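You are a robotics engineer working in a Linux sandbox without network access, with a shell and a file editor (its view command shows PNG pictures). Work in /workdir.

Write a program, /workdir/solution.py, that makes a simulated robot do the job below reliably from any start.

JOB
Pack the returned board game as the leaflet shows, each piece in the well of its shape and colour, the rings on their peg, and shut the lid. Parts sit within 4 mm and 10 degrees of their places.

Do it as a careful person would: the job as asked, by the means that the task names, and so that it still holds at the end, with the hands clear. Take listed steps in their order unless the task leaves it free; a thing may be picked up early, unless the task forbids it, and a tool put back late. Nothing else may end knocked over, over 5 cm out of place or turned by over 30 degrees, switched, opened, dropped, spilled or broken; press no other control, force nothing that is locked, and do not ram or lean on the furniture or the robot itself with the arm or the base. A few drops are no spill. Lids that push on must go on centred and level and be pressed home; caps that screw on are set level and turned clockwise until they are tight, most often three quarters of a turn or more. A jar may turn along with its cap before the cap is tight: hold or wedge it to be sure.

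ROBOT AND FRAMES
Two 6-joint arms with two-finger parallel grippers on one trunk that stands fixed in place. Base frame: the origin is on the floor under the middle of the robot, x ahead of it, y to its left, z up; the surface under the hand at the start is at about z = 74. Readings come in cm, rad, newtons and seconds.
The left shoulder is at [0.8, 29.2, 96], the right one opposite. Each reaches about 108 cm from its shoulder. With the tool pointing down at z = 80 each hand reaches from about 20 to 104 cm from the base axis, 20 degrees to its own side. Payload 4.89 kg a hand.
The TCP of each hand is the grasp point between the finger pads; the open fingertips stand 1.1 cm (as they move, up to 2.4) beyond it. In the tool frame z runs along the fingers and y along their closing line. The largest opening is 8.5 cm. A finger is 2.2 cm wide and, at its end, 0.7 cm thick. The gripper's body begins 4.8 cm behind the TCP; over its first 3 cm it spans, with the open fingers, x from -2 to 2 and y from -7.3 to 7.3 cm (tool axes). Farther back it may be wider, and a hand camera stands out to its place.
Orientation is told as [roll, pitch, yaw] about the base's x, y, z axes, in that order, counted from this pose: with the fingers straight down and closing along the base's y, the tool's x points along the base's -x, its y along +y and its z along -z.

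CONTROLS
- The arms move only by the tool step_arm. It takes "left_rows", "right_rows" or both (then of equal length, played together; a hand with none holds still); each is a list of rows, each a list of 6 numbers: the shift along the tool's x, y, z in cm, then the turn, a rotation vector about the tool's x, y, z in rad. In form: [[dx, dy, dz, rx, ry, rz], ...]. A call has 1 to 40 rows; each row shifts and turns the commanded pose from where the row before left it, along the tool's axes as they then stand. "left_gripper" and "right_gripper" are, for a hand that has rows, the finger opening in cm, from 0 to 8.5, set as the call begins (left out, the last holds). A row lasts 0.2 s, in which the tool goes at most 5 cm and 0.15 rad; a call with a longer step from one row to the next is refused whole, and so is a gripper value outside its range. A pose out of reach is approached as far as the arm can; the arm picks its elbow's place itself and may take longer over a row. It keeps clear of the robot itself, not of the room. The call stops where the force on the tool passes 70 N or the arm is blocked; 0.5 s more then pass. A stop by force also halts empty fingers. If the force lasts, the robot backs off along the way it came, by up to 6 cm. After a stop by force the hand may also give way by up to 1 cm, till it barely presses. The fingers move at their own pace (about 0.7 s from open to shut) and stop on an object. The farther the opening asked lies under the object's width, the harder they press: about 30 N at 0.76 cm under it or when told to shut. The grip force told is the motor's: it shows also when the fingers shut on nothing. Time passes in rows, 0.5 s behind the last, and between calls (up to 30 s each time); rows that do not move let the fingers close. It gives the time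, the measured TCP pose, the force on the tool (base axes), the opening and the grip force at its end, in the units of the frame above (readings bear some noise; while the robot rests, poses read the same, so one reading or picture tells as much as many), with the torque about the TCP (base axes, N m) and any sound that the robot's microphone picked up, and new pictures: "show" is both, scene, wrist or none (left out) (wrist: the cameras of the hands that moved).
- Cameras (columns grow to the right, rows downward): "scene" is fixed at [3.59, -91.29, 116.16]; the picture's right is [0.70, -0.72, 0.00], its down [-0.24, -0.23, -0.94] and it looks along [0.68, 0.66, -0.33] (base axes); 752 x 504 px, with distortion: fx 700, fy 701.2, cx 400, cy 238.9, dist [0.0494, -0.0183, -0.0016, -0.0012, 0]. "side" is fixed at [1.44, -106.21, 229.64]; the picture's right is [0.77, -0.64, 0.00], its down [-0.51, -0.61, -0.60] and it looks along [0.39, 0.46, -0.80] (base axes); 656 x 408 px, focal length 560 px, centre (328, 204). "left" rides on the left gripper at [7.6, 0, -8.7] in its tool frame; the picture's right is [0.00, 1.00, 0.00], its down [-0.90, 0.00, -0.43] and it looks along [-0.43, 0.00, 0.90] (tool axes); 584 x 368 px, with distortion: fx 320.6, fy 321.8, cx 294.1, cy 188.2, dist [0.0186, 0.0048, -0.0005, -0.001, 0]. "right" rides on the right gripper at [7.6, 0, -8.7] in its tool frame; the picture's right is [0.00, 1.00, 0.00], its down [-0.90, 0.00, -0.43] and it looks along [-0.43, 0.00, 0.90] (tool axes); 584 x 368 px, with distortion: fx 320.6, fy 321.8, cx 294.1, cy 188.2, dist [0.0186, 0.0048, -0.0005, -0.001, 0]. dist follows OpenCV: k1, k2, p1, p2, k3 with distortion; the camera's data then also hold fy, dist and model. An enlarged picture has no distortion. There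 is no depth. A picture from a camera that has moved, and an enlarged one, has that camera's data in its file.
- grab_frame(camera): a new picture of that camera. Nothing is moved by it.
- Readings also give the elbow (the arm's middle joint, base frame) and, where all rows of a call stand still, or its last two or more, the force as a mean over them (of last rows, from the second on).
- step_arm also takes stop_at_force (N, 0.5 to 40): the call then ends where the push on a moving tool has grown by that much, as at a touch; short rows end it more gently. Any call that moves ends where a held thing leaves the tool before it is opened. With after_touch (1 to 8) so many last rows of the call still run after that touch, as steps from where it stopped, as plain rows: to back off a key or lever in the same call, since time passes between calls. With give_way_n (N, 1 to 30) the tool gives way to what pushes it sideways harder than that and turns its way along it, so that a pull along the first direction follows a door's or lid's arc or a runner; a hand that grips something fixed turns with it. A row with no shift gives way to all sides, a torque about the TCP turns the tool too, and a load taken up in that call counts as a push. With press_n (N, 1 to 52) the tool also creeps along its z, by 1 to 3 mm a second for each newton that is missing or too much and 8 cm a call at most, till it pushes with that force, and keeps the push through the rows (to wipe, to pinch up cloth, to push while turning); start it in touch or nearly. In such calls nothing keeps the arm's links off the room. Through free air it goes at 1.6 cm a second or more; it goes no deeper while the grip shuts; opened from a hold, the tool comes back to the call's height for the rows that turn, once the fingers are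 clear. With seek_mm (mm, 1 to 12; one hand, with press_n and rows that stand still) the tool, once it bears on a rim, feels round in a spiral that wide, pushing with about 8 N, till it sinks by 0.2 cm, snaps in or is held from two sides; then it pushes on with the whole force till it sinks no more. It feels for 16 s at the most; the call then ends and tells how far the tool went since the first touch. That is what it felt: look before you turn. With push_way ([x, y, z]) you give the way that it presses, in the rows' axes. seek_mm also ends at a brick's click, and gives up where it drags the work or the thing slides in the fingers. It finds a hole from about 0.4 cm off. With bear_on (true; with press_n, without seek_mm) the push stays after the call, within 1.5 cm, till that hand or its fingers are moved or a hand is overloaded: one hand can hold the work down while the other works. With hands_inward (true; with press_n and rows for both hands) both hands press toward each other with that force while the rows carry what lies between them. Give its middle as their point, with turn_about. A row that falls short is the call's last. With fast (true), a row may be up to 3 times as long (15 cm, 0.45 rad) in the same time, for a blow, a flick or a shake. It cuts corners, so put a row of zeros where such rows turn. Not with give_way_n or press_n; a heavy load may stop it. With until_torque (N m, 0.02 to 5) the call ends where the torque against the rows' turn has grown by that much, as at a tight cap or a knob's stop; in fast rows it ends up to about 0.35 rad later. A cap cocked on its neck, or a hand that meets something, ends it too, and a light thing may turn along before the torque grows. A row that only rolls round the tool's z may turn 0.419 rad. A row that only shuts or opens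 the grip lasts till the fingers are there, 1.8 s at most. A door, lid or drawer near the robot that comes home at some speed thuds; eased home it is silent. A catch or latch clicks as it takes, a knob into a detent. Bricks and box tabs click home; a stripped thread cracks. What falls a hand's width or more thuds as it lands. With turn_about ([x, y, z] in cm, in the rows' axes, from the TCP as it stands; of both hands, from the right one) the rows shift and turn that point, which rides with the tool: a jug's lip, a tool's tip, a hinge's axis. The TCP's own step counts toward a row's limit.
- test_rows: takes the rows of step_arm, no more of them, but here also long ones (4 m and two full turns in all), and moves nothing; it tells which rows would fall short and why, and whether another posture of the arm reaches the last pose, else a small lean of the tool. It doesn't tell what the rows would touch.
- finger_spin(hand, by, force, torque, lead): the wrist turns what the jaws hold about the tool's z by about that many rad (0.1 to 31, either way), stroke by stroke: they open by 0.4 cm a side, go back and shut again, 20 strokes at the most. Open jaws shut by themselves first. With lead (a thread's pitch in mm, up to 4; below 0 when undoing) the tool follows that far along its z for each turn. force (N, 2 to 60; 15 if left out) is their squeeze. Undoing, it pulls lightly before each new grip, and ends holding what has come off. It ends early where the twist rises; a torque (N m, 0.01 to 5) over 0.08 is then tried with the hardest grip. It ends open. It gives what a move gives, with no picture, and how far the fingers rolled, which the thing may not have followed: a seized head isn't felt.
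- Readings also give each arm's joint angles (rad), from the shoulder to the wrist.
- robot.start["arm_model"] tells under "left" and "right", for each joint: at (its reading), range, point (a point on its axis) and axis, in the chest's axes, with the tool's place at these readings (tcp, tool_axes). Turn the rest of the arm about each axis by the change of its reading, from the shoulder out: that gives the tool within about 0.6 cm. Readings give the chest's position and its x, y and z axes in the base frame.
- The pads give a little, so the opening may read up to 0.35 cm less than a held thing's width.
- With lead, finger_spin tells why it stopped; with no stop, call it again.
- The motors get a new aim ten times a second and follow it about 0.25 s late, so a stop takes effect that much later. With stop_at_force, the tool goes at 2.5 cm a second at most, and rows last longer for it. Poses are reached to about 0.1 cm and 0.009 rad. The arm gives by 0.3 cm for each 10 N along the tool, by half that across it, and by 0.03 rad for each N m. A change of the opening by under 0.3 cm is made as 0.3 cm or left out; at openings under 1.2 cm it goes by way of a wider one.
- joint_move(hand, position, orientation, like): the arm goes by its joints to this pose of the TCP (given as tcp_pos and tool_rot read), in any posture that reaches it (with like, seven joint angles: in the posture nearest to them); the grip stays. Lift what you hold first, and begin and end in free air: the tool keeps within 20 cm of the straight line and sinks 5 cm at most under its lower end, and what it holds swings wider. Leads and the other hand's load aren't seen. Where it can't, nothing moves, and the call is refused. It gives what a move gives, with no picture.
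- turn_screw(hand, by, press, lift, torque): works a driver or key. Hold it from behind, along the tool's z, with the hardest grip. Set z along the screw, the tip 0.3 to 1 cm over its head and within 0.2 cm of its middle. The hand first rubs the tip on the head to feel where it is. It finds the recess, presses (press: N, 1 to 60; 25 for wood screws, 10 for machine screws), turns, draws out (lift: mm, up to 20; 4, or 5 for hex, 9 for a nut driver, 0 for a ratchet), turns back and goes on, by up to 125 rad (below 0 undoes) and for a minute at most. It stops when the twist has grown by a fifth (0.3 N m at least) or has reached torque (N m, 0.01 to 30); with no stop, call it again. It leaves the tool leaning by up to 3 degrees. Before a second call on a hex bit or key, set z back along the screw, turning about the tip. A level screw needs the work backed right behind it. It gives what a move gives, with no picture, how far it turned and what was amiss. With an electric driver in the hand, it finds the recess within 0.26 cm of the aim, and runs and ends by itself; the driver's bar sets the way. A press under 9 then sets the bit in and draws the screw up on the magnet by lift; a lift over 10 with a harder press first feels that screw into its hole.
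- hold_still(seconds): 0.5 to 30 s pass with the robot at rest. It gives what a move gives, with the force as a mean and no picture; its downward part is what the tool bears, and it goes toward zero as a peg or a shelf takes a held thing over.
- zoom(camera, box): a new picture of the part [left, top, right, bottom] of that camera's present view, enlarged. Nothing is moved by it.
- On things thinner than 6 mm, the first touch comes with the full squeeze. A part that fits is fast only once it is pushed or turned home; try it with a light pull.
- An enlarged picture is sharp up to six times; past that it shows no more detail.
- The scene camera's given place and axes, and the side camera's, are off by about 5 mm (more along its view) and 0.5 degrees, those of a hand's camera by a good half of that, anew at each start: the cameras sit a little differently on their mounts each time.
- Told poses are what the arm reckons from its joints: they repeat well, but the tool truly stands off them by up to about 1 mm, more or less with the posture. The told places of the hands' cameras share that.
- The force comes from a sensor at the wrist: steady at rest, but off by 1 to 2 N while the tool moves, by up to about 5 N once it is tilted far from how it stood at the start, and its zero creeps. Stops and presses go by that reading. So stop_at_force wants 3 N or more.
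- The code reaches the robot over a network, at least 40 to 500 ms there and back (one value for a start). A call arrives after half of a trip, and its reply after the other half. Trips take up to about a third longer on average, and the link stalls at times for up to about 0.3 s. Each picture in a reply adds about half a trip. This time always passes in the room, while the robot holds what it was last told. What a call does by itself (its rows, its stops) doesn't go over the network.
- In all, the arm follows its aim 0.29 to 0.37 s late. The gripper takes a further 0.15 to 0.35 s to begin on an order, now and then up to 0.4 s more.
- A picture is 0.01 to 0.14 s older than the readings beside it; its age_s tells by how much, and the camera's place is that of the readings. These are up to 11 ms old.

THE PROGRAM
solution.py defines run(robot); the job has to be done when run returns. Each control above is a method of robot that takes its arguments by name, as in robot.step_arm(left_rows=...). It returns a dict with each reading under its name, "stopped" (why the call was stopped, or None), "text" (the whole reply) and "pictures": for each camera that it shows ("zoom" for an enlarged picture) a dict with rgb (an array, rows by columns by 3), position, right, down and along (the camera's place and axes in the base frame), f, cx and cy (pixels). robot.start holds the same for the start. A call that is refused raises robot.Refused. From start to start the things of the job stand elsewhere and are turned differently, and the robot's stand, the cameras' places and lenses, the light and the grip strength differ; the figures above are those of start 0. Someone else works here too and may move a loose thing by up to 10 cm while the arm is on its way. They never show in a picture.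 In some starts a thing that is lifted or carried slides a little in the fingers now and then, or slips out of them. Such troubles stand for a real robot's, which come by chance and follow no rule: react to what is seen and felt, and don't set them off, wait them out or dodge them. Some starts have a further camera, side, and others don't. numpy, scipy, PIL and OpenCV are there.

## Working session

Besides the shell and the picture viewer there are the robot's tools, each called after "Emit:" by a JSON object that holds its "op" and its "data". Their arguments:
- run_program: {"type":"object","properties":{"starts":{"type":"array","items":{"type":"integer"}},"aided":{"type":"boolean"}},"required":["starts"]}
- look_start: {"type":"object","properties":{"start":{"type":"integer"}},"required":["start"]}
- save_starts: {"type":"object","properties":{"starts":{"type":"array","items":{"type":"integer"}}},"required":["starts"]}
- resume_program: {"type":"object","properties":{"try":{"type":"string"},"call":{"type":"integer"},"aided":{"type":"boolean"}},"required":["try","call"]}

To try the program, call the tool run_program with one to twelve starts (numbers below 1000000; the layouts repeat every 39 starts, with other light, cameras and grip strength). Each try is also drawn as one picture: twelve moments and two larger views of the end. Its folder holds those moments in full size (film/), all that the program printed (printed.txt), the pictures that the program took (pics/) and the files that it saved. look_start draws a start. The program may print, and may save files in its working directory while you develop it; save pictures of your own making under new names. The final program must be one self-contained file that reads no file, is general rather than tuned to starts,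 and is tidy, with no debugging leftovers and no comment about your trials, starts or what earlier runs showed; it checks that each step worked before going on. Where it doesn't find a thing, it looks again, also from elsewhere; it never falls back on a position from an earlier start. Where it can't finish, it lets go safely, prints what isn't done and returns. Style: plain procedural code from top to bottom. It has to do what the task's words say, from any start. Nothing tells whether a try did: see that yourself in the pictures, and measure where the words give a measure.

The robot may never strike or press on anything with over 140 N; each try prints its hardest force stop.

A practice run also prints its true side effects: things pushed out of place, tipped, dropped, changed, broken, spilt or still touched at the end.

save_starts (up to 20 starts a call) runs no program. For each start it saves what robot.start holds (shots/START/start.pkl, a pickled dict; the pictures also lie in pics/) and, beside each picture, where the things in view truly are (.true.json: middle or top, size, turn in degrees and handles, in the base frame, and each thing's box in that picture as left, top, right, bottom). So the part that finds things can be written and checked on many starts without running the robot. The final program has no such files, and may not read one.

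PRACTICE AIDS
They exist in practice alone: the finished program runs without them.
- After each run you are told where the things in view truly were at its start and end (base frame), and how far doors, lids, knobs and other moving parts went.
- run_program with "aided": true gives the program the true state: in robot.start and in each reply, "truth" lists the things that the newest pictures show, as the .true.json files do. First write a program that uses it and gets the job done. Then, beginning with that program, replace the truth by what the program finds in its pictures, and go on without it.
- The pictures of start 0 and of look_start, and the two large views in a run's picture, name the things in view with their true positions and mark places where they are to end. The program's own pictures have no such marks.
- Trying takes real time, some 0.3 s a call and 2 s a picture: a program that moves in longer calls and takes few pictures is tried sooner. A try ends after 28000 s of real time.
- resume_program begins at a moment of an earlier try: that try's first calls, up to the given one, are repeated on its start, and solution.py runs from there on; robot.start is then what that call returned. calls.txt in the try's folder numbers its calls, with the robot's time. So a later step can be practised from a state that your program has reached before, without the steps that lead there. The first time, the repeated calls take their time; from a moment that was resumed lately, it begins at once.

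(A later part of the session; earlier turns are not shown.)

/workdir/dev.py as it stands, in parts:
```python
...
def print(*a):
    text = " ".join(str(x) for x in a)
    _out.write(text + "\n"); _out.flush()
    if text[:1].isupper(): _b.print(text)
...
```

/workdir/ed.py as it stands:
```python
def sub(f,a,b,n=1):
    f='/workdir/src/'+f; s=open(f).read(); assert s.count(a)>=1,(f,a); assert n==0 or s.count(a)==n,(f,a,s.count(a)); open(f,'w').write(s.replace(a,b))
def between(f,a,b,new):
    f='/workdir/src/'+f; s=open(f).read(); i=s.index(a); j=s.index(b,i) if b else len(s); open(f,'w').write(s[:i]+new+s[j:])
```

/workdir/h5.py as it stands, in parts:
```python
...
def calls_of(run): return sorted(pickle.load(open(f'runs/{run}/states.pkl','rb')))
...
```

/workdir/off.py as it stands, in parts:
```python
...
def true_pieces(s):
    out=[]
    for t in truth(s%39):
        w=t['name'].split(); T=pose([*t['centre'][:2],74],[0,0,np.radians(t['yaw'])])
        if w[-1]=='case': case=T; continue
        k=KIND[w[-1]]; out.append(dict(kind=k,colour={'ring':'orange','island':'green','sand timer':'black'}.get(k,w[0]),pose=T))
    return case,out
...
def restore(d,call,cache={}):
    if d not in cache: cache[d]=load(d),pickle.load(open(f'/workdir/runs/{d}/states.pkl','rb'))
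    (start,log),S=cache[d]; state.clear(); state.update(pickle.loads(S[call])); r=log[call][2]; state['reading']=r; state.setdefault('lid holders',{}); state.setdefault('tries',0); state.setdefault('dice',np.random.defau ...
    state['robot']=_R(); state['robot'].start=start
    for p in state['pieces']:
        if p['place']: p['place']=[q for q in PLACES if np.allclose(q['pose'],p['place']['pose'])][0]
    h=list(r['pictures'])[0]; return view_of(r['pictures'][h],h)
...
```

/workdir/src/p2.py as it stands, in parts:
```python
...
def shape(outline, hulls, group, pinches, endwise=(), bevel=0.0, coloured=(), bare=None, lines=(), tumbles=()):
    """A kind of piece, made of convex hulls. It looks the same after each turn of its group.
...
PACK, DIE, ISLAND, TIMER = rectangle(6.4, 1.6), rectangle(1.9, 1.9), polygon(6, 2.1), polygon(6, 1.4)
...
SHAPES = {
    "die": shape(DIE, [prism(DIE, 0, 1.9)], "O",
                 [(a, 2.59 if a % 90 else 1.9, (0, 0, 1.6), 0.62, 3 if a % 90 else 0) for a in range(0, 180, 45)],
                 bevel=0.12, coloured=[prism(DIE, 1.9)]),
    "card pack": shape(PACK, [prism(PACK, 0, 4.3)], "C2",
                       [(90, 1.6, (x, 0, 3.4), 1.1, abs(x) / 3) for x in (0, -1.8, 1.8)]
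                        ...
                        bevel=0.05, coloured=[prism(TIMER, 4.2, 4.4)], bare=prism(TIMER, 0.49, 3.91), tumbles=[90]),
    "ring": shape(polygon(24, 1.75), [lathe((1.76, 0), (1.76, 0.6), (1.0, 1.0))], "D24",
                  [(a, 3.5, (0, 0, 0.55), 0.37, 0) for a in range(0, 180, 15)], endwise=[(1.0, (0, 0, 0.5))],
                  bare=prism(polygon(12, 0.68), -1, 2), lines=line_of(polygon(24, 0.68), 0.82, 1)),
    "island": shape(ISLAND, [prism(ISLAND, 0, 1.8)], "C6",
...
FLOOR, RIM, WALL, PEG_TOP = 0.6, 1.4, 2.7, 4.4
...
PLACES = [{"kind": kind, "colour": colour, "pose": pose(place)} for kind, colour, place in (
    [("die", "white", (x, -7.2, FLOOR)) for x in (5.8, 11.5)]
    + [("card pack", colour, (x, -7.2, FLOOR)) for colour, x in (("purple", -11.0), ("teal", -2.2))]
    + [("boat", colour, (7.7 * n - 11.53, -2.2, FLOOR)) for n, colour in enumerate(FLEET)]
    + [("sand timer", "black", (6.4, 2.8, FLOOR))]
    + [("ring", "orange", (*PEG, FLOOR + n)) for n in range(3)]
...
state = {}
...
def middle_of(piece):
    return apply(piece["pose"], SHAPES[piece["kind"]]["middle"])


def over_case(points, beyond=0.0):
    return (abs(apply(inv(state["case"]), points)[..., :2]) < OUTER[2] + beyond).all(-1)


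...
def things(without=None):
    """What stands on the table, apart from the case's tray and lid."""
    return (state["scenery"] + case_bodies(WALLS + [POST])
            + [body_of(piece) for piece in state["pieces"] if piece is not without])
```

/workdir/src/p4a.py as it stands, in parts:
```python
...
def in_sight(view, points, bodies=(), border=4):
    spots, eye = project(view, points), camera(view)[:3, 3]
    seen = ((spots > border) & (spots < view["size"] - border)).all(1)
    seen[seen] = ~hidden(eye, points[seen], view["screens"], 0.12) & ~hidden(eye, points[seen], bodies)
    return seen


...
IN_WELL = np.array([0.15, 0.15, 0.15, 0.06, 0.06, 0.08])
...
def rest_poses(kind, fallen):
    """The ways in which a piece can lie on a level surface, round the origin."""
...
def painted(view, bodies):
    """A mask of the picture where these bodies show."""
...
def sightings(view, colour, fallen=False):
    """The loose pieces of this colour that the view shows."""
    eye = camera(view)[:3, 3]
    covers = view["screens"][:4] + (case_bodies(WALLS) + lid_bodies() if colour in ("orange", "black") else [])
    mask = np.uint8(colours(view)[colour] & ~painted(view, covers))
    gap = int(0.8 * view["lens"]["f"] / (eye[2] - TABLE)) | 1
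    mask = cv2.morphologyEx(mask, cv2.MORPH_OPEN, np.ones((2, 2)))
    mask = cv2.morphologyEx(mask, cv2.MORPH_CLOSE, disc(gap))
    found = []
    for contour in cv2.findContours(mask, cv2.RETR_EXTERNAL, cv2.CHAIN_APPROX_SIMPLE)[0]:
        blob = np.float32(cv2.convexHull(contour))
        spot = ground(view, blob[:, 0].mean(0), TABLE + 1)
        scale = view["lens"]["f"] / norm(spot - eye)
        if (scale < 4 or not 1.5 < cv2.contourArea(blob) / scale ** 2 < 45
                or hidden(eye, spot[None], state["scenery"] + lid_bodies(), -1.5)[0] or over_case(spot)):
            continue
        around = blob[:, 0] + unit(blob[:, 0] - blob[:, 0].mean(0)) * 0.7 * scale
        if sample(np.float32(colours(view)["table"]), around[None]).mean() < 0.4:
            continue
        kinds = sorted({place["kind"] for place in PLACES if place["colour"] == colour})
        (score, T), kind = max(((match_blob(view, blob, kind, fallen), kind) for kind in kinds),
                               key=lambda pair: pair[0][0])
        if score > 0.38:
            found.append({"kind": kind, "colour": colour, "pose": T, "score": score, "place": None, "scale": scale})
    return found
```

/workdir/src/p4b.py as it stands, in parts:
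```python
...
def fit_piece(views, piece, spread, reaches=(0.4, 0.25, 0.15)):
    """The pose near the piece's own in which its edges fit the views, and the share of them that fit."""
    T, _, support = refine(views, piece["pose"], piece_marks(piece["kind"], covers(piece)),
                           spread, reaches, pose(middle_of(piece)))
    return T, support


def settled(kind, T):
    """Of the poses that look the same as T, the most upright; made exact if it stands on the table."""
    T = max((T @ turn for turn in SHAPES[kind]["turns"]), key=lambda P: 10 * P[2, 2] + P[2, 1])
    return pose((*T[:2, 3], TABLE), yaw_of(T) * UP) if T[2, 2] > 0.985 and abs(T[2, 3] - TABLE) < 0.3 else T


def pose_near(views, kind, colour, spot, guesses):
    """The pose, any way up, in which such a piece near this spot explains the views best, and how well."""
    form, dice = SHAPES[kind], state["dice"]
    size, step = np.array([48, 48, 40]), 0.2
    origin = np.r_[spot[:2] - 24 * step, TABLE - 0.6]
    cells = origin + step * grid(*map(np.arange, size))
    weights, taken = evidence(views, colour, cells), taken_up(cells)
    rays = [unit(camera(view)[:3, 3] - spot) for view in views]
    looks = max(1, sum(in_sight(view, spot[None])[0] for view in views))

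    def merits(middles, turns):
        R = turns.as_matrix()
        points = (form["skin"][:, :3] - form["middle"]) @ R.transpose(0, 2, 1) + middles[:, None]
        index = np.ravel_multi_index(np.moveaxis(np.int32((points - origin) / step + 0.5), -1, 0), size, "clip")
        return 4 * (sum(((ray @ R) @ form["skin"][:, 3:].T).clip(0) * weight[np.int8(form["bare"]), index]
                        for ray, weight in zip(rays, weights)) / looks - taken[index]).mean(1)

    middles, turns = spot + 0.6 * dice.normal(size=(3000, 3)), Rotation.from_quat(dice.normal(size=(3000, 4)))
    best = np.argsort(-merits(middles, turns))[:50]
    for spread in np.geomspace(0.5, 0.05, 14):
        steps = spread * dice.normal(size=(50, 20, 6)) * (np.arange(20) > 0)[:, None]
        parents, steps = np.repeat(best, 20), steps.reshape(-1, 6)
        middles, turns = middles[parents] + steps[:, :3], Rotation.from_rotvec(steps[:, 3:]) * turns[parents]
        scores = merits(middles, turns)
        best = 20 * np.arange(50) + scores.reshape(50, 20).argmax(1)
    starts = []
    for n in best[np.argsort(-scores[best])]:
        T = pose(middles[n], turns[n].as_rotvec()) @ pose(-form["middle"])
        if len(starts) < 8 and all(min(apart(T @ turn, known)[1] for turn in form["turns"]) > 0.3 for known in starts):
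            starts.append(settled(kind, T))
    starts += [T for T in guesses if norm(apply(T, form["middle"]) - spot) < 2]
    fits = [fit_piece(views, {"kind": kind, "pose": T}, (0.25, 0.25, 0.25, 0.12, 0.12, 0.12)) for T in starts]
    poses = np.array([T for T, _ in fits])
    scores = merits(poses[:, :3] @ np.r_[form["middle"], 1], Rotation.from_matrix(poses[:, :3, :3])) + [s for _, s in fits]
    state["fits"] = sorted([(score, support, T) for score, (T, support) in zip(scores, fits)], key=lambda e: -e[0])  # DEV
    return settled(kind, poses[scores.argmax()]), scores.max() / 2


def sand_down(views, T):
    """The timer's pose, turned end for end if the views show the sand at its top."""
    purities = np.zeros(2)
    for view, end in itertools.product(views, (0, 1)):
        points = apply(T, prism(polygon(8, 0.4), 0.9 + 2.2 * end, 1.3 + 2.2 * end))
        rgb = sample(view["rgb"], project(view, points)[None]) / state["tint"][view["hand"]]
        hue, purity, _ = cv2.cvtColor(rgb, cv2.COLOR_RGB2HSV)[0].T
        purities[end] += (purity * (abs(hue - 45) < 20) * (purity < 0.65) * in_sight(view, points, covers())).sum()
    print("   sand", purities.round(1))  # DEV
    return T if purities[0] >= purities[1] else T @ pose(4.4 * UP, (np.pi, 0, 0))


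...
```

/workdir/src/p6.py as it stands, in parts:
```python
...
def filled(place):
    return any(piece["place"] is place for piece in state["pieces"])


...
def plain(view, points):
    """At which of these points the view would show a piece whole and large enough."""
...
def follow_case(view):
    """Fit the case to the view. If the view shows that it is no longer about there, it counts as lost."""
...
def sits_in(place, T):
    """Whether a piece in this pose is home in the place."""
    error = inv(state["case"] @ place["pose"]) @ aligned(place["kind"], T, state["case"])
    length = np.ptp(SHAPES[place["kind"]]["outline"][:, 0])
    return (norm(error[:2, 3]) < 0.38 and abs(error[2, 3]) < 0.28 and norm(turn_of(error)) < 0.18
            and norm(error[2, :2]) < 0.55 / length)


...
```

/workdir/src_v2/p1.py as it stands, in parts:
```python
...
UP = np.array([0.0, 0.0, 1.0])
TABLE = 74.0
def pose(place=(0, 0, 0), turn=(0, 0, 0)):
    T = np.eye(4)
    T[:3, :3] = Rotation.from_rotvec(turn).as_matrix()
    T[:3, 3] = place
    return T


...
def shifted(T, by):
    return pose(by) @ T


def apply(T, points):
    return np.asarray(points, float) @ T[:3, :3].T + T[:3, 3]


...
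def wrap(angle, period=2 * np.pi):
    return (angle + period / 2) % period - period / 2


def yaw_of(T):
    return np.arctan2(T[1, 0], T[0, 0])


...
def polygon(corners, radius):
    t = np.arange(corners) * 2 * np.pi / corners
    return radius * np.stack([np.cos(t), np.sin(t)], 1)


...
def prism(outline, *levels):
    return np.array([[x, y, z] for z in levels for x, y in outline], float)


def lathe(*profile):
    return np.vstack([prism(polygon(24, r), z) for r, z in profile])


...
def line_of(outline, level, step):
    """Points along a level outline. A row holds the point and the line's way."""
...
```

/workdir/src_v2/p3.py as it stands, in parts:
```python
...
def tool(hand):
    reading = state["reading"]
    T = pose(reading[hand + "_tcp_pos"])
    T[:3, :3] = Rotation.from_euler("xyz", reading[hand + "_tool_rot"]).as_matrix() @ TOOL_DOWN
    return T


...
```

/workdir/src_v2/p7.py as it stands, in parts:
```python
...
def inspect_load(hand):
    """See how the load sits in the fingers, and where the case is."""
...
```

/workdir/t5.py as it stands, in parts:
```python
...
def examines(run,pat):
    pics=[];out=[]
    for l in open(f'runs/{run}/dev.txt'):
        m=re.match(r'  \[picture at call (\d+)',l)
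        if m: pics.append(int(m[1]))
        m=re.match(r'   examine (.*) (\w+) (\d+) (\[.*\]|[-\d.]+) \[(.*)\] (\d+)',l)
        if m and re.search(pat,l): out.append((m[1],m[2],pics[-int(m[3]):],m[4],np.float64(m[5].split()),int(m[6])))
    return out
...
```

View /workdir/v/a.png

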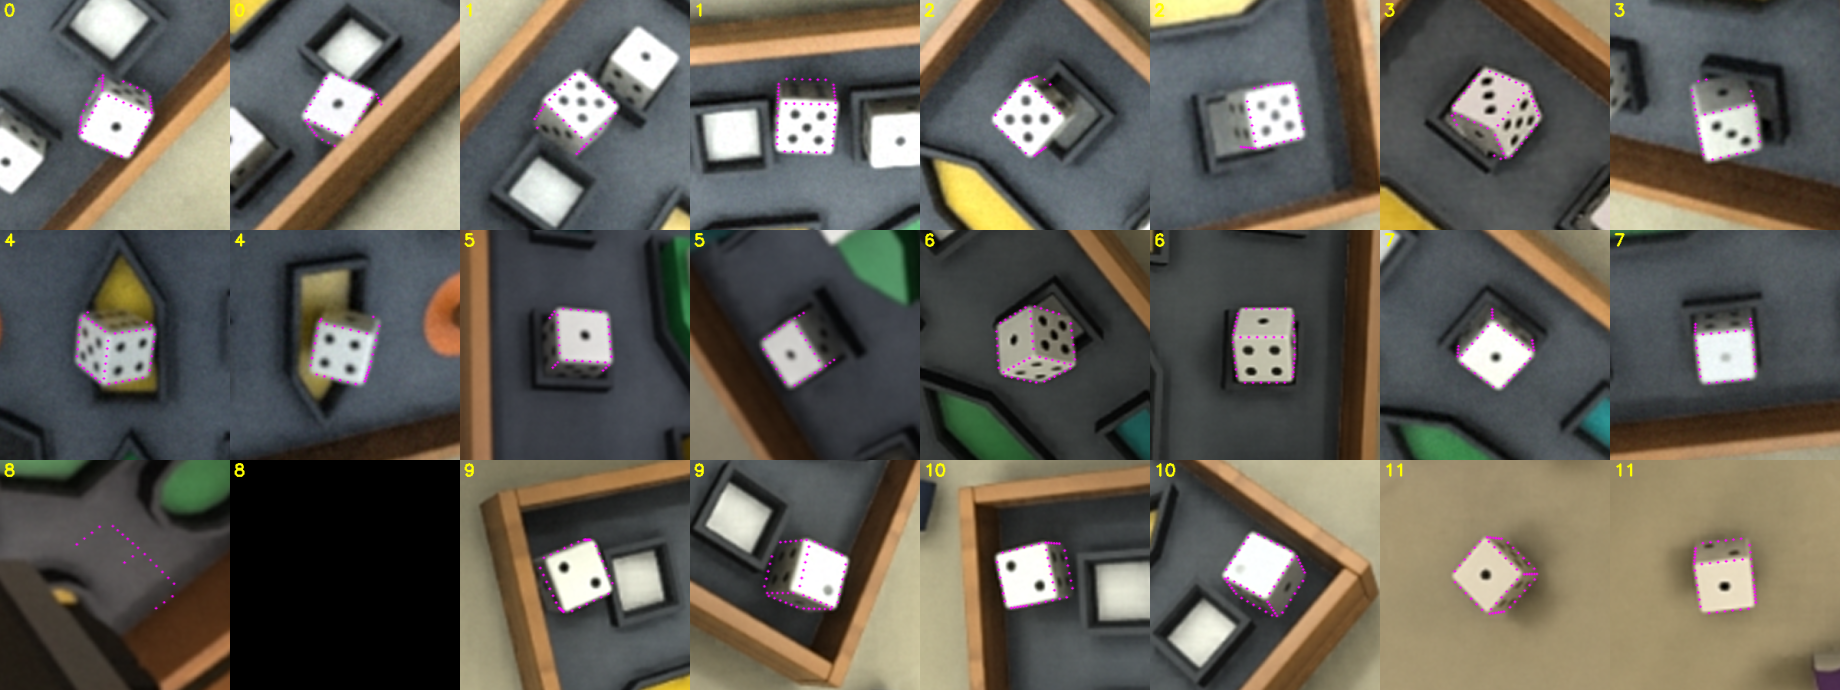

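View /workdir/v/b.png

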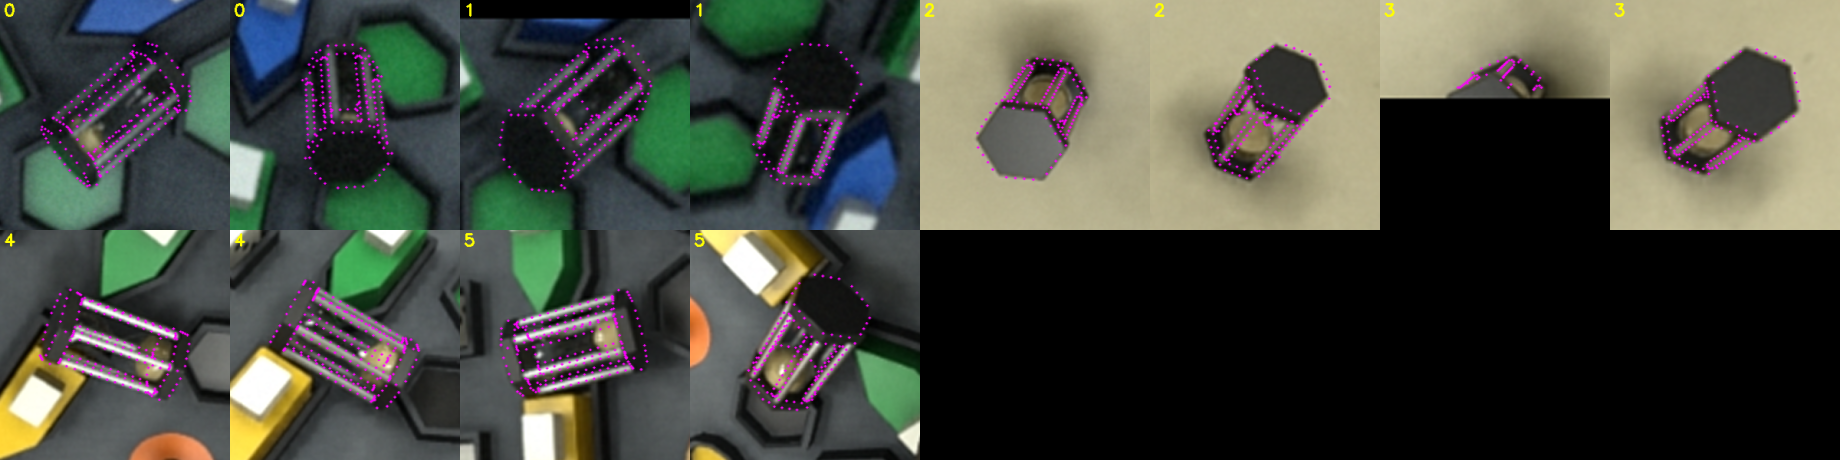

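```bash
cd /workdir; export OMP_NUM_THREADS=1; cat > e2.py <<'E'
from ed import *
sub('p4b.py','''    looks = max(1, sum(''','''    looks = max(2.5, sum(''')
sub('p4b.py','''    starts += [T for T in guesses if norm(apply(T, form["middle"]) - spot) < 2]
''','''    below = *middles[scores.argmax(), :2], TABLE + FLOOR * over_case(spot)
    starts += sorted((shifted(T, below) for T in rest_poses(kind, True)), key=merit)[-3:]
    starts += [T for T in guesses if norm(apply(T, form["middle"]) - spot) < 2]
''')
between('p4b.py','''    poses = np.array([T for T, _ in fits])''','''

def sand_down''','''    T, score = max(((T, (merit(T) + support) / 2) for T, support in fits), key=lambda pair: pair[1])
    state["fits"] = sorted([(merit(T) + support, support, T) for T, support in fits], key=lambda e: -e[0])  # DEV
    return settled(kind, T), score
''')
sub('p4b.py','''    middles, turns = spot + 0.6''','''    def merit(T):
        return merits(apply(T, [form["middle"]]), Rotation.from_matrix([T[:3, :3]]))[0]

    middles, turns = spot + 0.6''')
sub('p4a.py','''    covers = view["screens"][:4] +''','''    alike = view["screens"][:4] +''')
sub('p4a.py','''~painted(view, covers))''','''~painted(view, alike))''')
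E
python3 e2.py; (OUT=v/b.png python3 t5.py 'boat|beacon|pack' 016_start9 016_start12 016_start13 016_start14 016_start15 016_start16 016_start19 016_start20 > o2.txt 2>&1 &); python3 t5.py 'die|ring|island' 016_start9 016_start12 016_start13 016_start14 016_start15 016_start16 016_start19 016_start20:0:350 | cut -c1-150; sleep 20; cut -c1-150 o2.txt
```

```text
0 start9 92 die white 4 [0.77, 0.53] [ 9.3 -9.2  1.7] 25 -> 0.71 [ 9.3 -9.2  1.5] 1  [(1.42, 0.92), (1.42, 0.88)] 1.3
1 start9 117 die white 4 [0.77, 0.43] [ 9.  -8.   1.8] 35 -> 0.65 [ 8.9 -8.   1.5] 1  [(0.98, 0.46), (0.92, 0.51)] 4.6
2 start9 152 die white 4 [0.64, 0.41] [14.1 -7.7  2. ] 42 -> 0.65 [12.  -6.9  2.2] 1  [(0.39, 0.43), (0.23, 0.25)] 3.7
3 start9 186 die white 5 [0.51, 0.58] [11.5 -7.2  1.7] 2 -> 0.68 [11.2 -7.2  1.9] 35  [(1.36, 0.97), (1.32, 0.95)] 3.2
4 start9 437 ring orange 4 [1.04, 0.0] [ 4.2 53.7  0.5] 0 -> 1.04 [ 4.2 53.7  0.5] 0  [(2.07, 1.0), (2.05, 1.01)] 0.8
5 start9 459 ring orange 4 [0.99, 0.62] [21.3 13.4  0.2] 180 -> 0.96 [21.3 13.4  0.5] 0  [(1.92, 1.0), (1.92, 1.01)] 1.0
6 start9 593 island green 4 [0.8, 0.3, 0.38, 0.35] [-9.4  4.6  2. ] 20 -> 0.82 [-9.4  4.7  2. ] 21  [(1.64, 0.92), (1.64, 0.94)] 1.7
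7 start12 77 die white 4 [0.56, 0.52] [11.4 -1.9  1.8] 39 -> 0.8 [11.5 -2.   1.8] 38  [(1.6, 0.99), (1.59, 1.0)] 1.4
8 start12 329 ring orange 4 [0.98, 0.56, 0.3, 0.18] [11.6  6.6  1.2] 0 -> 1.0 [11.7  6.6  1.2] 0  [(2.0, 0.93), (1.98, 0.92)] 1.3
9 start12 373 ring orange 4 [0.97, 0.68, 0.28] [9.3 6.3 1.5] 14 -> 0.95 [9.4 6.2 1.5] 15  [(1.9, 0.99), (1.89, 0.99)] 1.5
10 start12 422 ring orange 4 [0.93, 0.7, 0.31] [10.3  1.   1.4] 158 -> 0.92 [10.1  1.   1.7] 21  [(1.84, 0.88), (1.81, 0.88)] 1.5
11 start12 537 island green 4 [0.84, 0.41, 0.37, 0.41] [-11.2   6.4   2.2] 1 -> 0.86 [-11.    6.3   2.2] 1  [(1.71, 0.96), (1.7, 0.95)] 1.6
12 start12 578 island green 4 [0.72, 0.26, 0.24] [-0.9  2.6  2.2] 1 -> 0.77 [-0.8  2.6  2.2] 1  [(1.54, 0.92), (1.53, 0.88)] 1.7
13 start12 620 island green 4 [0.69, 0.33] [3.3 1.9 2.3] 1 -> 0.73 [3.3 2.  2.3] 1  [(1.46, 0.86), (1.45, 0.88)] 1.8
14 start12 889 ring orange 4 [1.01, 0.79, 0.24] [11.9  8.1  1.2] 1 -> 0.99 [12.   8.2  1.2] 1  [(1.98, 0.9), (1.95, 0.9)] 1.4
15 start12 919 ring orange 4 [0.36, 0.63, 0.59] [11.7  4.1  2.2] 4 -> 0.56 [11.7  4.1  2.2] 5 HOME [(0.72, 0.2), (0.65, 0.13)] 5.7
16 start13 301 ring orange 4 [0.99, 0.58, 0.37, 0.24] [11.4  1.3  0.9] 179 -> 1.0 [11.4  1.3  1.3] 1  [(2.0, 0.87), (1.97, 0.86)] 1.3
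17 start13 400 island green 4 [0.57, 0.31, 0.69] [1.4 2.9 1.9] 14 -> 0.69 [1.4 2.9 2. ] 14  [(1.38, 0.94), (1.37, 0.94)] 1.6
18 start13 555 die white 6 [0.23, 0.59] [ 5.9 -7.3  1.5] 6 -> 0.61 [ 5.8 -7.2  1.5] 0 HOME [(0.01, 0.48), (-0.05, 0.36)] 6.7
19 start14 56 die white 4 [0.31, 0.53, 0.48] [ 5.7 -7.1  1.6] 3 -> 0.7 [ 6.1 -7.1  2.1] 40  [(1.39, 1.02), (1.38, 1.02)] 1.3
20 start14 346 ring orange 4 [1.03, 0.75, 0.27] [9.  1.1 1.2] 165 -> 1.03 [9.1 1.1 1.5] 13  [(2.06, 0.96), (2.04, 0.97)] 1.5
21 start14 431 island green 4 [0.87, 0.31, 0.3] [-9.4  1.2  2.5] 141 -> 0.88 [-9.4  1.3  2.5] 141  [(1.75, 0.99), (1.75, 0.99)] 1.8
22 start15 77 die white 4 [0.71, 0.41] [10.7 -6.4  2.2] 2 -> 0.7 [10.9 -6.3  2.2] 3  [(1.4, 0.97), (1.36, 0.96)] 1.4
23 start15 399 island green 4 [1.02, 0.38, 0.34, 0.32] [-7.   7.8  2.2] 178 -> 1.01 [-7.   7.9  2.2] 179  [(2.03, 0.89), (2.03, 0.89)] 1.6
24 start19 56 die white 4 [0.54, 0.75, 0.58] [ 5.8 -7.2  1.7] 1 -> 0.59 [ 5.8 -7.2  1.7] 1 HOME [(0.73, 0.27), (0.71, 0.28)] 5.1
25 start19 282 ring orange 4 [1.07, 0.0, 0.0] [-27.6   2.9   0.5] 0 -> 1.05 [-27.6   2.9   0.5] 0  [(2.1, 1.0), (2.1, 0.99)] 0.8
26 start19 324 ring orange 4 [0.98, 0.78] [13.7  7.8  1.3] 0 -> 0.97 [13.8  7.8  1.3] 1  [(1.95, 0.91), (1.93, 0.9)] 1.5
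27 start19 373 island green 4 [0.67, 0.27, 0.31, 0.33] [-12.3   3.4   2.2] 25 -> 0.76 [-12.    3.6   2.2] 25  [(1.51, 0.9), (1.47, 0.89)] 1.6
28 start19 449 island green 4 [0.68, 0.27] [3.  2.6 2.3] 178 -> 0.71 [2.8 2.6 2.3] 178  [(1.42, 0.86), (1.41, 0.87)] 1.7
29 start19 649 ring orange 6 [0.63, 0.74, 0.74] [11.6  4.   2.4] 1 -> 0.68 [11.6  3.9  2.4] 1  [(1.36, 0.91), (1.35, 0.9)] 3.8
30 start20 82 die white 4 [0.67, 0.46] [13.7 -6.3  2. ] 43 -> 0.34 [14.4 -7.9  1.4] 1  [(0.53, 0.28), (0.5, 0.31)] 4.1
31 start20 96 die white 4 [0.6, 0.47] [14.6 -6.8  1.8] 48 -> 0.66 [14.4 -8.   1.5] 2  [(1.33, 0.89), (1.32, 0.9)] 1.2
32 start20 117 die white 5 [0.71, 0.43] [14.3 -8.   1.5] 33 -> 0.66 [14.4 -8.   1.4] 0  [(1.32, 0.96), (1.31, 0.95)] 2.6
0 start9 228 card pack teal 4 [0.66, 0.25] [-2.3 -6.8  2.1] 89 -> 0.76 [-2.3 -6.8  2.1] 89  [(1.52, 1.0), (1.52, 1.0)] 1.8
1 start9 333 boat yellow 4 [0.68, 0.0] [ 5.1 36.4  1.3] 0 -> 0.73 [ 5.1 36.4  1.3] 0  [(1.46, 0.98), (1.22, 0.75)] 1.9
2 start9 722 beacon green 4 [0.88, 0.36] [7.3 7.3 2.5] 61 -> 0.9 [7.3 7.3 2.5] 61  [(1.79, 0.91), (1.76, 0.87)] 1.7
3 start9 767 beacon yellow 4 [0.66, 0.37] [14.7  8.2  1.6] 91 -> 0.69 [14.7  8.1  1.7] 91  [(1.38, 0.84), (1.37, 0.84)] 1.6
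4 start12 232 boat yellow 4 [0.77, 0.4] [12.8  0.4  1.8] 90 -> 0.79 [12.6  0.5  1.8] 90  [(1.57, 1.0), (1.24, 0.73)] 1.5
5 start12 690 beacon red 4 [0.52, 0.29] [-11.8   6.7   2.2] 78 -> 0.6 [-11.7   6.7   2.2] 78  [(-0.05, 0.28), (-0.1, 0.3)] 5.5
6 start12 753 beacon green 4 [0.7, 0.42] [-0.8 -4.7  1.6] 89 -> 0.71 [-0.7 -4.5  1.6] 90  [(1.42, 0.68), (1.07, 0.37)] 1.7
7 start13 126 boat red 4 [0.73, 0.33] [-13.4  -4.9   2.2] 35 -> 0.73 [-13.4  -4.9   2.2] 35  [(1.46, 0.93), (0.98, 0.51)] 1.5
8 start13 172 boat blue 4 [0.93, 0.44] [-5.3  2.9  2. ] 92 -> 0.96 [-5.4  2.9  2. ] 93  [(1.91, 1.01), (1.91, 1.0)] 1.7
9 start13 519 beacon yellow 4 [0.73, 0.34] [8.5 5.7 2.7] 1 -> 0.77 [8.5 5.7 2.7] 1  [(1.53, 0.84), (1.5, 0.83)] 1.6
10 start14 135 boat red 4 [0.9, 0.36] [-8.2 -0.5  2.1] 57 -> 0.92 [-8.1 -0.7  2.2] 57  [(1.85, 1.01), (1.83, 0.99)] 1.7
11 start14 164 boat red 4 [0.48, 0.68] [-11.5  -2.2   1.8] 1 -> 0.58 [-11.5  -2.2   1.8] 1 HOME [(0.18, 0.36), (0.18, 0.37)] 5.0
12 start14 206 boat green 4 [0.89, 0.41] [8.9 2.2 2.1] 72 -> 0.89 [8.8 2.3 2.1] 72  [(1.78, 0.99), (1.77, 0.99)] 1.7
13 start14 528 beacon blue 4 [0.83, 0.33] [-2.9  7.7  2.6] 0 -> 0.85 [-2.9  7.7  2.6] 0  [(1.7, 0.76), (1.69, 0.75)] 1.5
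14 start14 619 beacon yellow 4 [0.57, 0.34] [5.5 7.  2.3] 67 -> 0.63 [5.4 7.1 2.3] 68  [(0.7, 0.68), (0.69, 0.67)] 5.3
15 start14 658 beacon yellow 4 [0.56, 0.33] [5.3 8.  2.5] 64 -> 0.65 [5.2 8.  2.4] 64  [(1.3, 0.88), (0.73, 0.37)] 1.6
16 start15 119 card pack purple 4 [0.85, 0.4] [-10.9  -3.9   2.1] 68 -> 0.87 [-11.   -3.9   2.1] 68  [(1.74, 1.0), (1.05, 0.39)] 1.7
17 start15 241 boat yellow 4 [0.87, 0.37] [11.3  2.2  1.6] 90 -> 0.92 [11.   2.1  1.6] 89  [(1.84, 0.99), (1.83, 0.97)] 1.6
18 start15 485 beacon red 4 [0.59, 0.24] [-10.8   7.2   2.4] 64 -> 0.68 [-10.8   7.2   2.4] 64  [(1.36, 0.85), (0.78, 0.43)] 1.7
19 start15 521 beacon blue 5 [0.77, 0.0] [-33.8 -13.3   2.1] 0 -> 0.77 [-33.8 -13.3   2.1] 0  [(1.53, 0.78), (1.48, 0.77)] 1.1
20 start15 552 beacon green 4 [0.57, 0.36] [-1.3  5.   2. ] 136 -> 0.63 [-1.5  4.9  1.9] 98  [(0.36, 0.3), (0.32, 0.25)] 5.4
21 start15 634 beacon yellow 4 [0.52, 0.38] [2.2 9.  3. ] 2 -> 0.57 [2.  8.8 2.6] 28  [(0.03, 0.32), (-0.11, 0.2)] 5.0
22 start15 727 beacon yellow 5 [0.72, 0.37] [2.6 8.5 2.2] 141 -> 0.73 [2.3 8.5 2.2] 141  [(1.45, 0.75), (1.16, 0.51)] 1.9
23 start16 136 boat red 4 [0.92, 0.4] [-12.1   3.5   1.9] 92 -> 0.92 [-12.1   3.7   1.9] 92  [(1.84, 0.99), (1.84, 0.98)] 1.6
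24 start19 191 boat yellow 4 [0.78, 0.31] [19.4 12.2  1.1] 91 -> 0.79 [19.2 12.1  1.1] 90  [(1.59, 0.89), (1.57, 0.88)] 1.2
25 start19 511 beacon red 4 [0.79, 0.28] [-6.5  5.7  2.6] 65 -> 0.78 [-6.6  5.4  2.6] 65  [(1.56, 0.78), (1.11, 0.33)] 1.7
26 start20 270 boat yellow 4 [0.59, 0.34] [12.4 -2.7  2.2] 63 -> 0.69 [12.4 -2.5  2.2] 63  [(1.38, 0.99), (1.37, 0.99)] 1.4
27 start20 769 beacon green 4 [0.76, 0.33] [-1.8  5.4  2.6] 1 -> 0.79 [-1.7  5.5  2.6] 1  [(1.59, 0.76), (1.58, 0.76)] 1.6
28 start20 810 beacon yellow 4 [0.58, 0.34] [5.5 4.3 2. ] 141 -> 0.86 [5.9 3.1 2.1] 109  [(1.72, 0.81), (1.31, 0.37)] 2.8
29 start20 814 beacon yellow 6 [0.75, 0.32] [5.9 3.1 2.1] 110 -> 0.79 [5.9 3.2 2.1] 111  [(1.58, 0.82), (1.07, 0.33)] 2.4
30 start20 846 beacon yellow 4 [0.75, 0.0] [-23.1 -10.4   0.9] 90 -> 0.78 [-23.1 -10.4   0.9] 90  [(1.55, 0.79), (1.54, 0.78)] 1.2
```

```bash
cd /workdir; export OMP_NUM_THREADS=1; cat > t6.py <<'E'
exec(open('t5.py').read().split("if __name__=='__main__':\n  pat")[0])
base=SHAPES['ring']
def ring(lo,hi,top,r=1.76,rin=1.0,hole=0.68,sym=True):
    prof=([(rin,0)] if sym else [])+[(r,lo),(r,hi),(rin,1.0)]
    return shape(polygon(24, 1.75), [lathe(*prof)], "D24",[(a, 3.5, (0, 0, 0.55), 0.37, 0) for a in range(0, 180, 15)], endwise=[(1.0, (0, 0, 0.5))],bare=prism(polygon(12, 0.68), -1, 2), lines=line_of(polygon(24, hole), top, 1))
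models={'old':base,'sym.2':ring(0.2,0.8,1.0),'sym.25':ring(0.25,0.75,0.97),'sym.15':ring(0.15,0.75,0.97), 'sym.2 r':ring(0.2,0.8,1.0,1.74,0.8,0.67)}
for run in ('016_start9','016_start12','016_start19'):
    for kind,colour,calls,old,at,tilt in examines(run,'ring'):
        if len(calls)<5 or not (at[2]<1.35 and (tilt<3 or tilt>170)): continue
        V=[restore(run,c) for c in calls]
        for v in V: follow_case(v) if 0 else None
        lvl=0.6*(abs(at[0])<16 and abs(at[1])<11); out=[]
        for name,m in models.items():
            SHAPES['ring']=m
            T,s=fit_piece(V,dict(kind='ring',pose=state['case']@pose((*at[:2],lvl+0.1))),(0.3,0.3,0.3,0.05,0.05,0))
            out.append(f'{name} {T[2,3]-74-lvl:.2f} {s:.2f}')
        print(run,calls[-1],at,' | '.join(out))
E
python3 t6.py
```

```text
016_start9 441 [ 4.2 53.7  0.5] old 0.13 1.01 | sym.2 -0.06 1.01 | sym.25 -0.03 0.99 | sym.15 -0.02 1.01 | sym.2 r -0.06 1.02
016_start9 465 [21.3 13.6  0.5] old 0.10 0.98 | sym.2 -0.09 0.99 | sym.25 -0.06 0.98 | sym.15 -0.05 0.98 | sym.2 r -0.08 0.98
016_start9 494 [21.6 13.7  0.2] old 0.08 0.98 | sym.2 -0.11 0.99 | sym.25 -0.09 0.97 | sym.15 -0.07 0.99 | sym.2 r -0.10 0.97
016_start9 506 [21.5 13.6  0.2] old 0.07 0.98 | sym.2 -0.12 0.99 | sym.25 -0.10 0.99 | sym.15 -0.08 0.98 | sym.2 r -0.12 0.98
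016_start9 546 [21.6 13.8  0.5] old 0.04 0.96 | sym.2 -0.15 0.96 | sym.25 -0.12 0.97 | sym.15 -0.11 0.96 | sym.2 r -0.14 0.94
016_start12 334 [11.6  6.7  1.2] old 0.13 0.93 | sym.2 -0.06 0.94 | sym.25 -0.03 0.93 | sym.15 -0.02 0.93 | sym.2 r -0.05 0.94
016_start12 895 [12.   8.2  1.2] old 0.12 0.87 | sym.2 -0.07 0.87 | sym.25 -0.04 0.89 | sym.15 -0.03 0.87 | sym.2 r -0.06 0.87
016_start19 287 [-27.6   2.8   0.5] old 0.11 0.98 | sym.2 -0.08 0.98 | sym.25 -0.04 0.98 | sym.15 -0.04 0.97 | sym.2 r -0.07 0.99
016_start19 329 [13.9  7.9  1.3] old 0.19 0.80 | sym.2 -0.01 0.81 | sym.25 0.03 0.80 | sym.15 0.03 0.80 | sym.2 r 0.00 0.82
016_start19 341 [13.7  7.7  1.3] old 0.24 0.77 | sym.2 0.05 0.78 | sym.25 0.10 0.74 | sym.15 0.10 0.76 | sym.2 r 0.08 0.78
016_start19 664 [13.6  7.8  1.1] old 0.32 0.87 | sym.2 0.12 0.87 | sym.25 0.17 0.85 | sym.15 0.17 0.86 | sym.2 r 0.15 0.90
```

```bash
cd /workdir; export OMP_NUM_THREADS=1; python3 - <<'E'
from ed import *
sub('p2.py','''[lathe((1.76, 0), (1.76, 0.6), (1.0, 1.0))], "D24",''','''[lathe((1.0, 0), (1.76, 0.24), (1.76, 0.74), (1.0, 1.0))], "D24",''')
sub('p2.py','''line_of(polygon(24, 0.68), 0.82, 1)''','''line_of(polygon(24, 0.68), 0.95, 1)''')
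E
cat > t7.py <<'E'
exec(open('h5.py').read().split("if __name__")[0])
import re,collections
pos=collections.defaultdict(list); neg=collections.defaultdict(list)
for run in sys.argv[1:]:
    pic=None;last=None
    for l in open(f'runs/{run}/dev.txt'):
        m=re.match(r'  \[picture at call (\d+)',l)
        if m: pic=int(m[1])
        if l.startswith('   down'): last='down'
        if l.startswith('   seated') and last=='down':
            last=None; old=float(l.split()[1]); v=restore(run,pic)
            import io,contextlib
            with contextlib.redirect_stdout(io.StringIO()): follow_case(v)
            t=tool(v['hand'])[:3,3]
            p=min((p for p in state['pieces'] if p['place']),key=lambda p:norm(middle_of(p)[:2]-t[:2])-0.01*p['pose'][2,3])
            T,s=fit_piece([v],p,IN_WELL*[1,1,0.2,0.3,0.3,1]); ok=sits_in(p['place'],T)
            pos[p['kind']].append(s)
            if s<0.6 or not ok or old<0.55: print(run,pic,p['kind'],old,round(s,2),ok,(inv(p['pose'])@T)[:3,3].round(2))
            for pl in PLACES:
                if not filled(pl) and not(pl['kind']=='ring' and pl is not [q for q in PLACES if q['kind']=='ring' and not filled(q)][0]):
                    q=dict(kind=pl['kind'],pose=state['case']@pl['pose']); m=middle_of(q)
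                    if norm(m[:2]-t[:2])<9 and in_sight(v,m[None],things(),30)[0]:
                        T,s=fit_piece([v],q,IN_WELL*[1,1,0.2,0.3,0.3,1]); neg[pl['kind']].append(s*sits_in(pl,T))
for k in pos: print(k,'pos',len(pos[k]),np.percentile(pos[k],[0,10,50]).round(2),'neg',len(neg[k]),np.percentile(neg[k] or [0],[50,90,100]).round(2))
E
(python3 t7.py 016_start9 016_start12 016_start13 016_start14 016_start16 016_start19 016_start20 > o2.txt 2>&1 &); python3 t7.py 014_start{1..8}; sleep 10; cat o2.txt
```

```text
die pos 16 [0.99 1.03 1.05] neg 8 [0.57 0.68 0.69]
card pack pos 16 [0.84 0.88 0.95] neg 12 [0.43 0.61 0.62]
boat pos 31 [0.75 0.94 1.  ] neg 59 [0.38 0.5  0.55]
sand timer pos 8 [0.63 0.67 0.81] neg 13 [0.21 0.27 0.33]
ring pos 24 [0.83 0.85 0.93] neg 0 [0. 0. 0.]
island pos 24 [0.84 0.89 1.  ] neg 50 [0.33 0.42 0.54]
beacon pos 32 [0.69 0.77 0.81] neg 99 [0.26 0.38 0.6 ]
016_start9 146 die 0.63 0.72 False [-0.35 -0.27  0.  ]
016_start12 415 ring 0.53 0.47 True [-0.18  0.02 -0.01]
016_start12 913 ring 0.63 0.35 True [ 0.13 -0.06 -0.01]
016_start14 157 boat 0.44 0.99 True [ 0.06 -0.03 -0.01]
016_start14 652 beacon 0.3 0.3 True [0.03 0.28 0.  ]
016_start20 366 sand timer 0.34 0.33 True [ 0.32 -0.1   0.  ]
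die pos 11 [0.72 0.94 1.05] neg 6 [0.55 0.66 0.72]
card pack pos 14 [0.62 0.83 0.97] neg 8 [0.46 0.54 0.59]
boat pos 27 [0.87 0.95 1.02] neg 49 [0.36 0.49 0.55]
sand timer pos 6 [0.33 0.5  0.72] neg 18 [0.15 0.22 0.28]
ring pos 19 [0.35 0.65 0.92] neg 0 [0. 0. 0.]
island pos 20 [0.78 0.95 1.01] neg 44 [0.32 0.42 0.56]
beacon pos 27 [0.3  0.73 0.84] neg 78 [0.24 0.34 0.49]
```

```bash
cd /workdir; export OMP_NUM_THREADS=1; cat > t8.py <<'E'
exec(open('h5.py').read().split("if __name__")[0])
import io,contextlib
new=SHAPES['sand timer']
old=shape(TIMER, [prism(TIMER, 0, 0.5), prism(TIMER, 3.9, 4.4)], "D6",[(a, 2.42, (0, 0, 3.9), 1.2, 0) for a in (30, 90, 150)], endwise=[(4.4, (0, 0, 2.2))],bevel=0.05, coloured=[prism(TIMER, 4.2, 4.4)], bare=prism(TIMER, 0.49, 3.91), tumbles=[90])
for run in sys.argv[1:]:
    s=int(run.split('start')[1]); true=[p for p in true_pieces(s)[1] if p['kind']=='sand timer'][0]['pose']; out={'survey':[],'take':[],'load':[]}
    C=calls_of(run); restore(run,C[20]); mount=dict(state['mount']); ref=dict(state)
    for c in C[:8]:
        v=restore(run,c); r=state['reading']; state.update(ref); state['reading']=r
        if not plain(v,true[None,:3,3]+UP)[0]: continue
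        row=[]
        for m in (old,new):
            SHAPES['sand timer']=m; F=[f for f in sightings(v,'black') if norm(f['pose'][:2,3]-true[:2,3])<2]
            row.append((round(float(F[0]['score']),2),round(float(norm(F[0]['pose'][:2,3]-true[:2,3])),2),round(float(np.degrees(wrap(yaw_of(F[0]['pose'])-yaw_of(true),np.pi/3))))) if F else None)
        out['survey'].append(row)
    for c in C[14:]:
        v=restore(run,c); h=v['hand']; p=[p for p in state['pieces'] if p['kind']=='sand timer']
        if not p or p[0]['place']: continue
        p=p[0]
        if 'grasp' in p:
            row=[]
            for m in (old,new):
                SHAPES['sand timer']=m; v=restore(run,c); state['load'][h]=[p for p in state['pieces'] if p['kind']=='sand timer'][0]
                picture=lambda hand:v; o=io.StringIO()
                with contextlib.redirect_stdout(o): inspect_load(h)
                row.append(o.getvalue().split('\n')[0][8:])
            out['load'].append(row)
        elif norm(tool(h)[:2,3]-p['pose'][:2,3])<4 and tool(h)[2,3]<88:
            row=[]
            for m in (old,new):
                SHAPES['sand timer']=m; T,s=fit_piece([v],p,(0.3,0.3,0,0,0,0.15)); row.append((round(float(s),2),(T-true)[:2,3].round(2),round(np.degrees(wrap(yaw_of(T)-yaw_of(true),np.pi/3)))))
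            out['take'].append(row)
    print(run)
    for k in out:
        for r in out[k]: print('  ',k,*r)
E
python3 t8.py 014_start{1..8} | sed 's/array//g'
```

```text
014_start1
   survey (0.56, 0.11, -12) (0.43, 0.14, 26)
   survey (0.71, 0.1, 7) (0.59, 0.11, 10)
   take (0.84, ([-0.01, -0.05]), 3) (0.67, ([-0.01, -0.07]), 1)
   load 0.78 0.78 [-0.04 -0.08  0.  ] [-0. -0.  0.] 0.7 0.7 [-0.05 -0.09  0.01] [-0. -0.  0.]
   load 0.64 0.64 [ 0.02 -0.04  0.  ] [-0.  0.  0.] 0.64 0.64 [ 0.02 -0.06  0.  ] [-0.    0.    0.01]
014_start2
   survey None None
   take (0.77, ([ 0.05, -0.05]), 0) (0.7, ([ 0.05, -0.05]), 0)
   take (0.74, ([-9.59, 35.54]), 22) (0.65, ([-9.58, 35.53]), 22)
   load 0.9 0.9 [ 0.03  0.04 -0.  ] [ 0.  0. -0.] 0.9 0.9 [ 0.04  0.05 -0.01] [0. 0. 0.]
   load 0.74 0.74 [-0.06  0.1   0.  ] [ 0. -0.  0.] 0.79 0.79 [-0.06  0.11  0.  ] [-0.  0.  0.]
   load 0.6 0.6 [-0.05  0.07 -0.  ] [-0. -0. -0.] 0.63 0.63 [-0.04  0.09  0.  ] [-0.  0.  0.]
   load 0.35 0.5 [-0.13  0.08  0.34] [ 0.  -0.2  0. ] 0.31 0.42 [-0.2   0.09  0.42] [ 0.  -0.2  0. ]
   load 0.59 0.59 [0.01 0.07 0.  ] [-0. -0. -0.] 0.62 0.71 [-0.05  0.09  0.08] [-0.    0.01  0.  ]
   load 0.27 0.54 [-0.32  0.09  0.49] [-0.   -0.19 -0.  ] 0.3 0.44 [-0.36  0.09  0.53] [ 0.   -0.19  0.  ]
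   load 0.57 0.57 [-0.01  0.08 -0.  ] [ 0.  0. -0.] 0.63 0.63 [-0.01  0.09 -0.  ] [0. 0. 0.]
   load 0.3 0.62 [-0.39  0.09  0.69] [-0.   -0.17 -0.  ] 0.29 0.47 [-0.42  0.09  0.73] [-0.   -0.17 -0.  ]
   load 0.57 0.57 [ 0.01  0.07 -0.  ] [ 0. -0. -0.] 0.63 0.63 [0.02 0.08 0.  ] [-0.  0.  0.]
014_start3
   survey (0.74, 0.14, -1) (0.66, 0.17, 0)
   survey (0.71, 0.06, 6) (0.64, 0.02, 1)
   take (0.86, ([ 0.06, -0.08]), 1) (0.73, ([ 0.07, -0.08]), 0)
   load 0.85 0.85 [ 0.04 -0.    0.01] [-0. -0.  0.] 0.83 0.83 [ 0.04 -0.01  0.01] [-0. -0. -0.]
   load 0.85 0.85 [-0.04 -0.01 -0.  ] [ 0. -0. -0.] 0.73 0.73 [-0.04 -0.03 -0.  ] [ 0.  0. -0.]
014_start4
   take (0.89, ([-0.03, -0.07]), 1) (0.7, ([-0.04, -0.07]), 0)
   take (0.83, ([-13.9,  -7.5]), -2) (0.64, ([-13.89,  -7.48]), -1)
   load 0.99 0.99 [ 0.01 -0.03  0.01] [-0. -0. -0.] 0.84 0.84 [ 0.02 -0.04  0.  ] [-0.  0. -0.]
   load 0.8 0.8 [ 0.05 -0.03  0.01] [-0.  0. -0.] 0.81 0.81 [ 0.05 -0.04  0.01] [0.   0.   0.01]
   load 0.72 0.72 [-0.01 -0.02  0.  ] [-0.  0.  0.] 0.78 0.78 [-0.01 -0.03  0.  ] [0. 0. 0.]
014_start5
   survey (0.66, 0.11, -11) (0.46, 0.15, -19)
   survey (0.61, 0.03, -22) (0.47, 0.01, 11)
   take (0.85, ([ 0.15, -0.01]), 1) (0.66, ([ 0.13, -0.01]), 6)
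   load 0.71 0.71 [0.03 0.08 0.  ] [-0.  0. -0.] 0.66 0.66 [ 0.03  0.08 -0.  ] [-0.  0.  0.]
   load 0.62 0.73 [-0.05  0.09  0.09] [-0.  0.  0.] 0.65 0.65 [0.01 0.11 0.01] [-0.  0. -0.]
014_start6
   survey (0.69, 0.13, -6) (0.48, 0.13, -2)
   survey (0.74, 0.16, -1) (0.58, 0.16, -9)
   survey (0.7, 0.15, 0) (0.53, 0.16, 0)
   take (0.81, ([-0.01, -0.14]), 0) (0.8, ([-0.01, -0.14]), 0)
   load 0.89 0.89 [-0.02  0.1   0.  ] [-0. -0.  0.] 0.73 0.73 [-0.01  0.11  0.  ] [-0. -0.  0.]
   load 0.77 0.77 [0.01 0.12 0.  ] [-0. -0. -0.] 0.63 0.63 [0.01 0.12 0.01] [-0.  0. -0.]
014_start7
   survey (0.65, 0.13, -1) (0.5, 0.12, 0)
   survey (0.79, 0.13, 1) (0.6, 0.15, -3)
   take (0.86, ([-0.12, -0.09]), 1) (0.81, ([-0.14, -0.09]), 1)
   load 0.85 0.85 [-0.01 -0.03  0.01] [-0. -0. -0.] 0.78 0.78 [-0.01 -0.03  0.01] [-0. -0. -0.]
   load 0.83 0.83 [ 0.01  0.03 -0.  ] [-0.  0. -0.] 0.71 0.71 [ 0.01  0.04 -0.  ] [-0.  0. -0.]
014_start8
   survey (0.76, 0.18, 5) (0.6, 0.19, -1)
   survey (0.67, 0.29, 12) (0.5, 0.33, 11)
   take (0.82, ([-0.1 ,  0.07]), 1) (0.79, ([-0.1 ,  0.06]), 0)
   load 0.75 0.75 [ 0.   -0.03  0.  ] [-0. -0. -0.] 0.81 0.81 [ 0.01 -0.03  0.  ] [-0. -0.  0.]
   load 0.83 0.83 [-0.03 -0.06  0.  ] [0. 0. 0.] 0.79 0.79 [-0.03 -0.09  0.01] [ 0.  0. -0.]
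```

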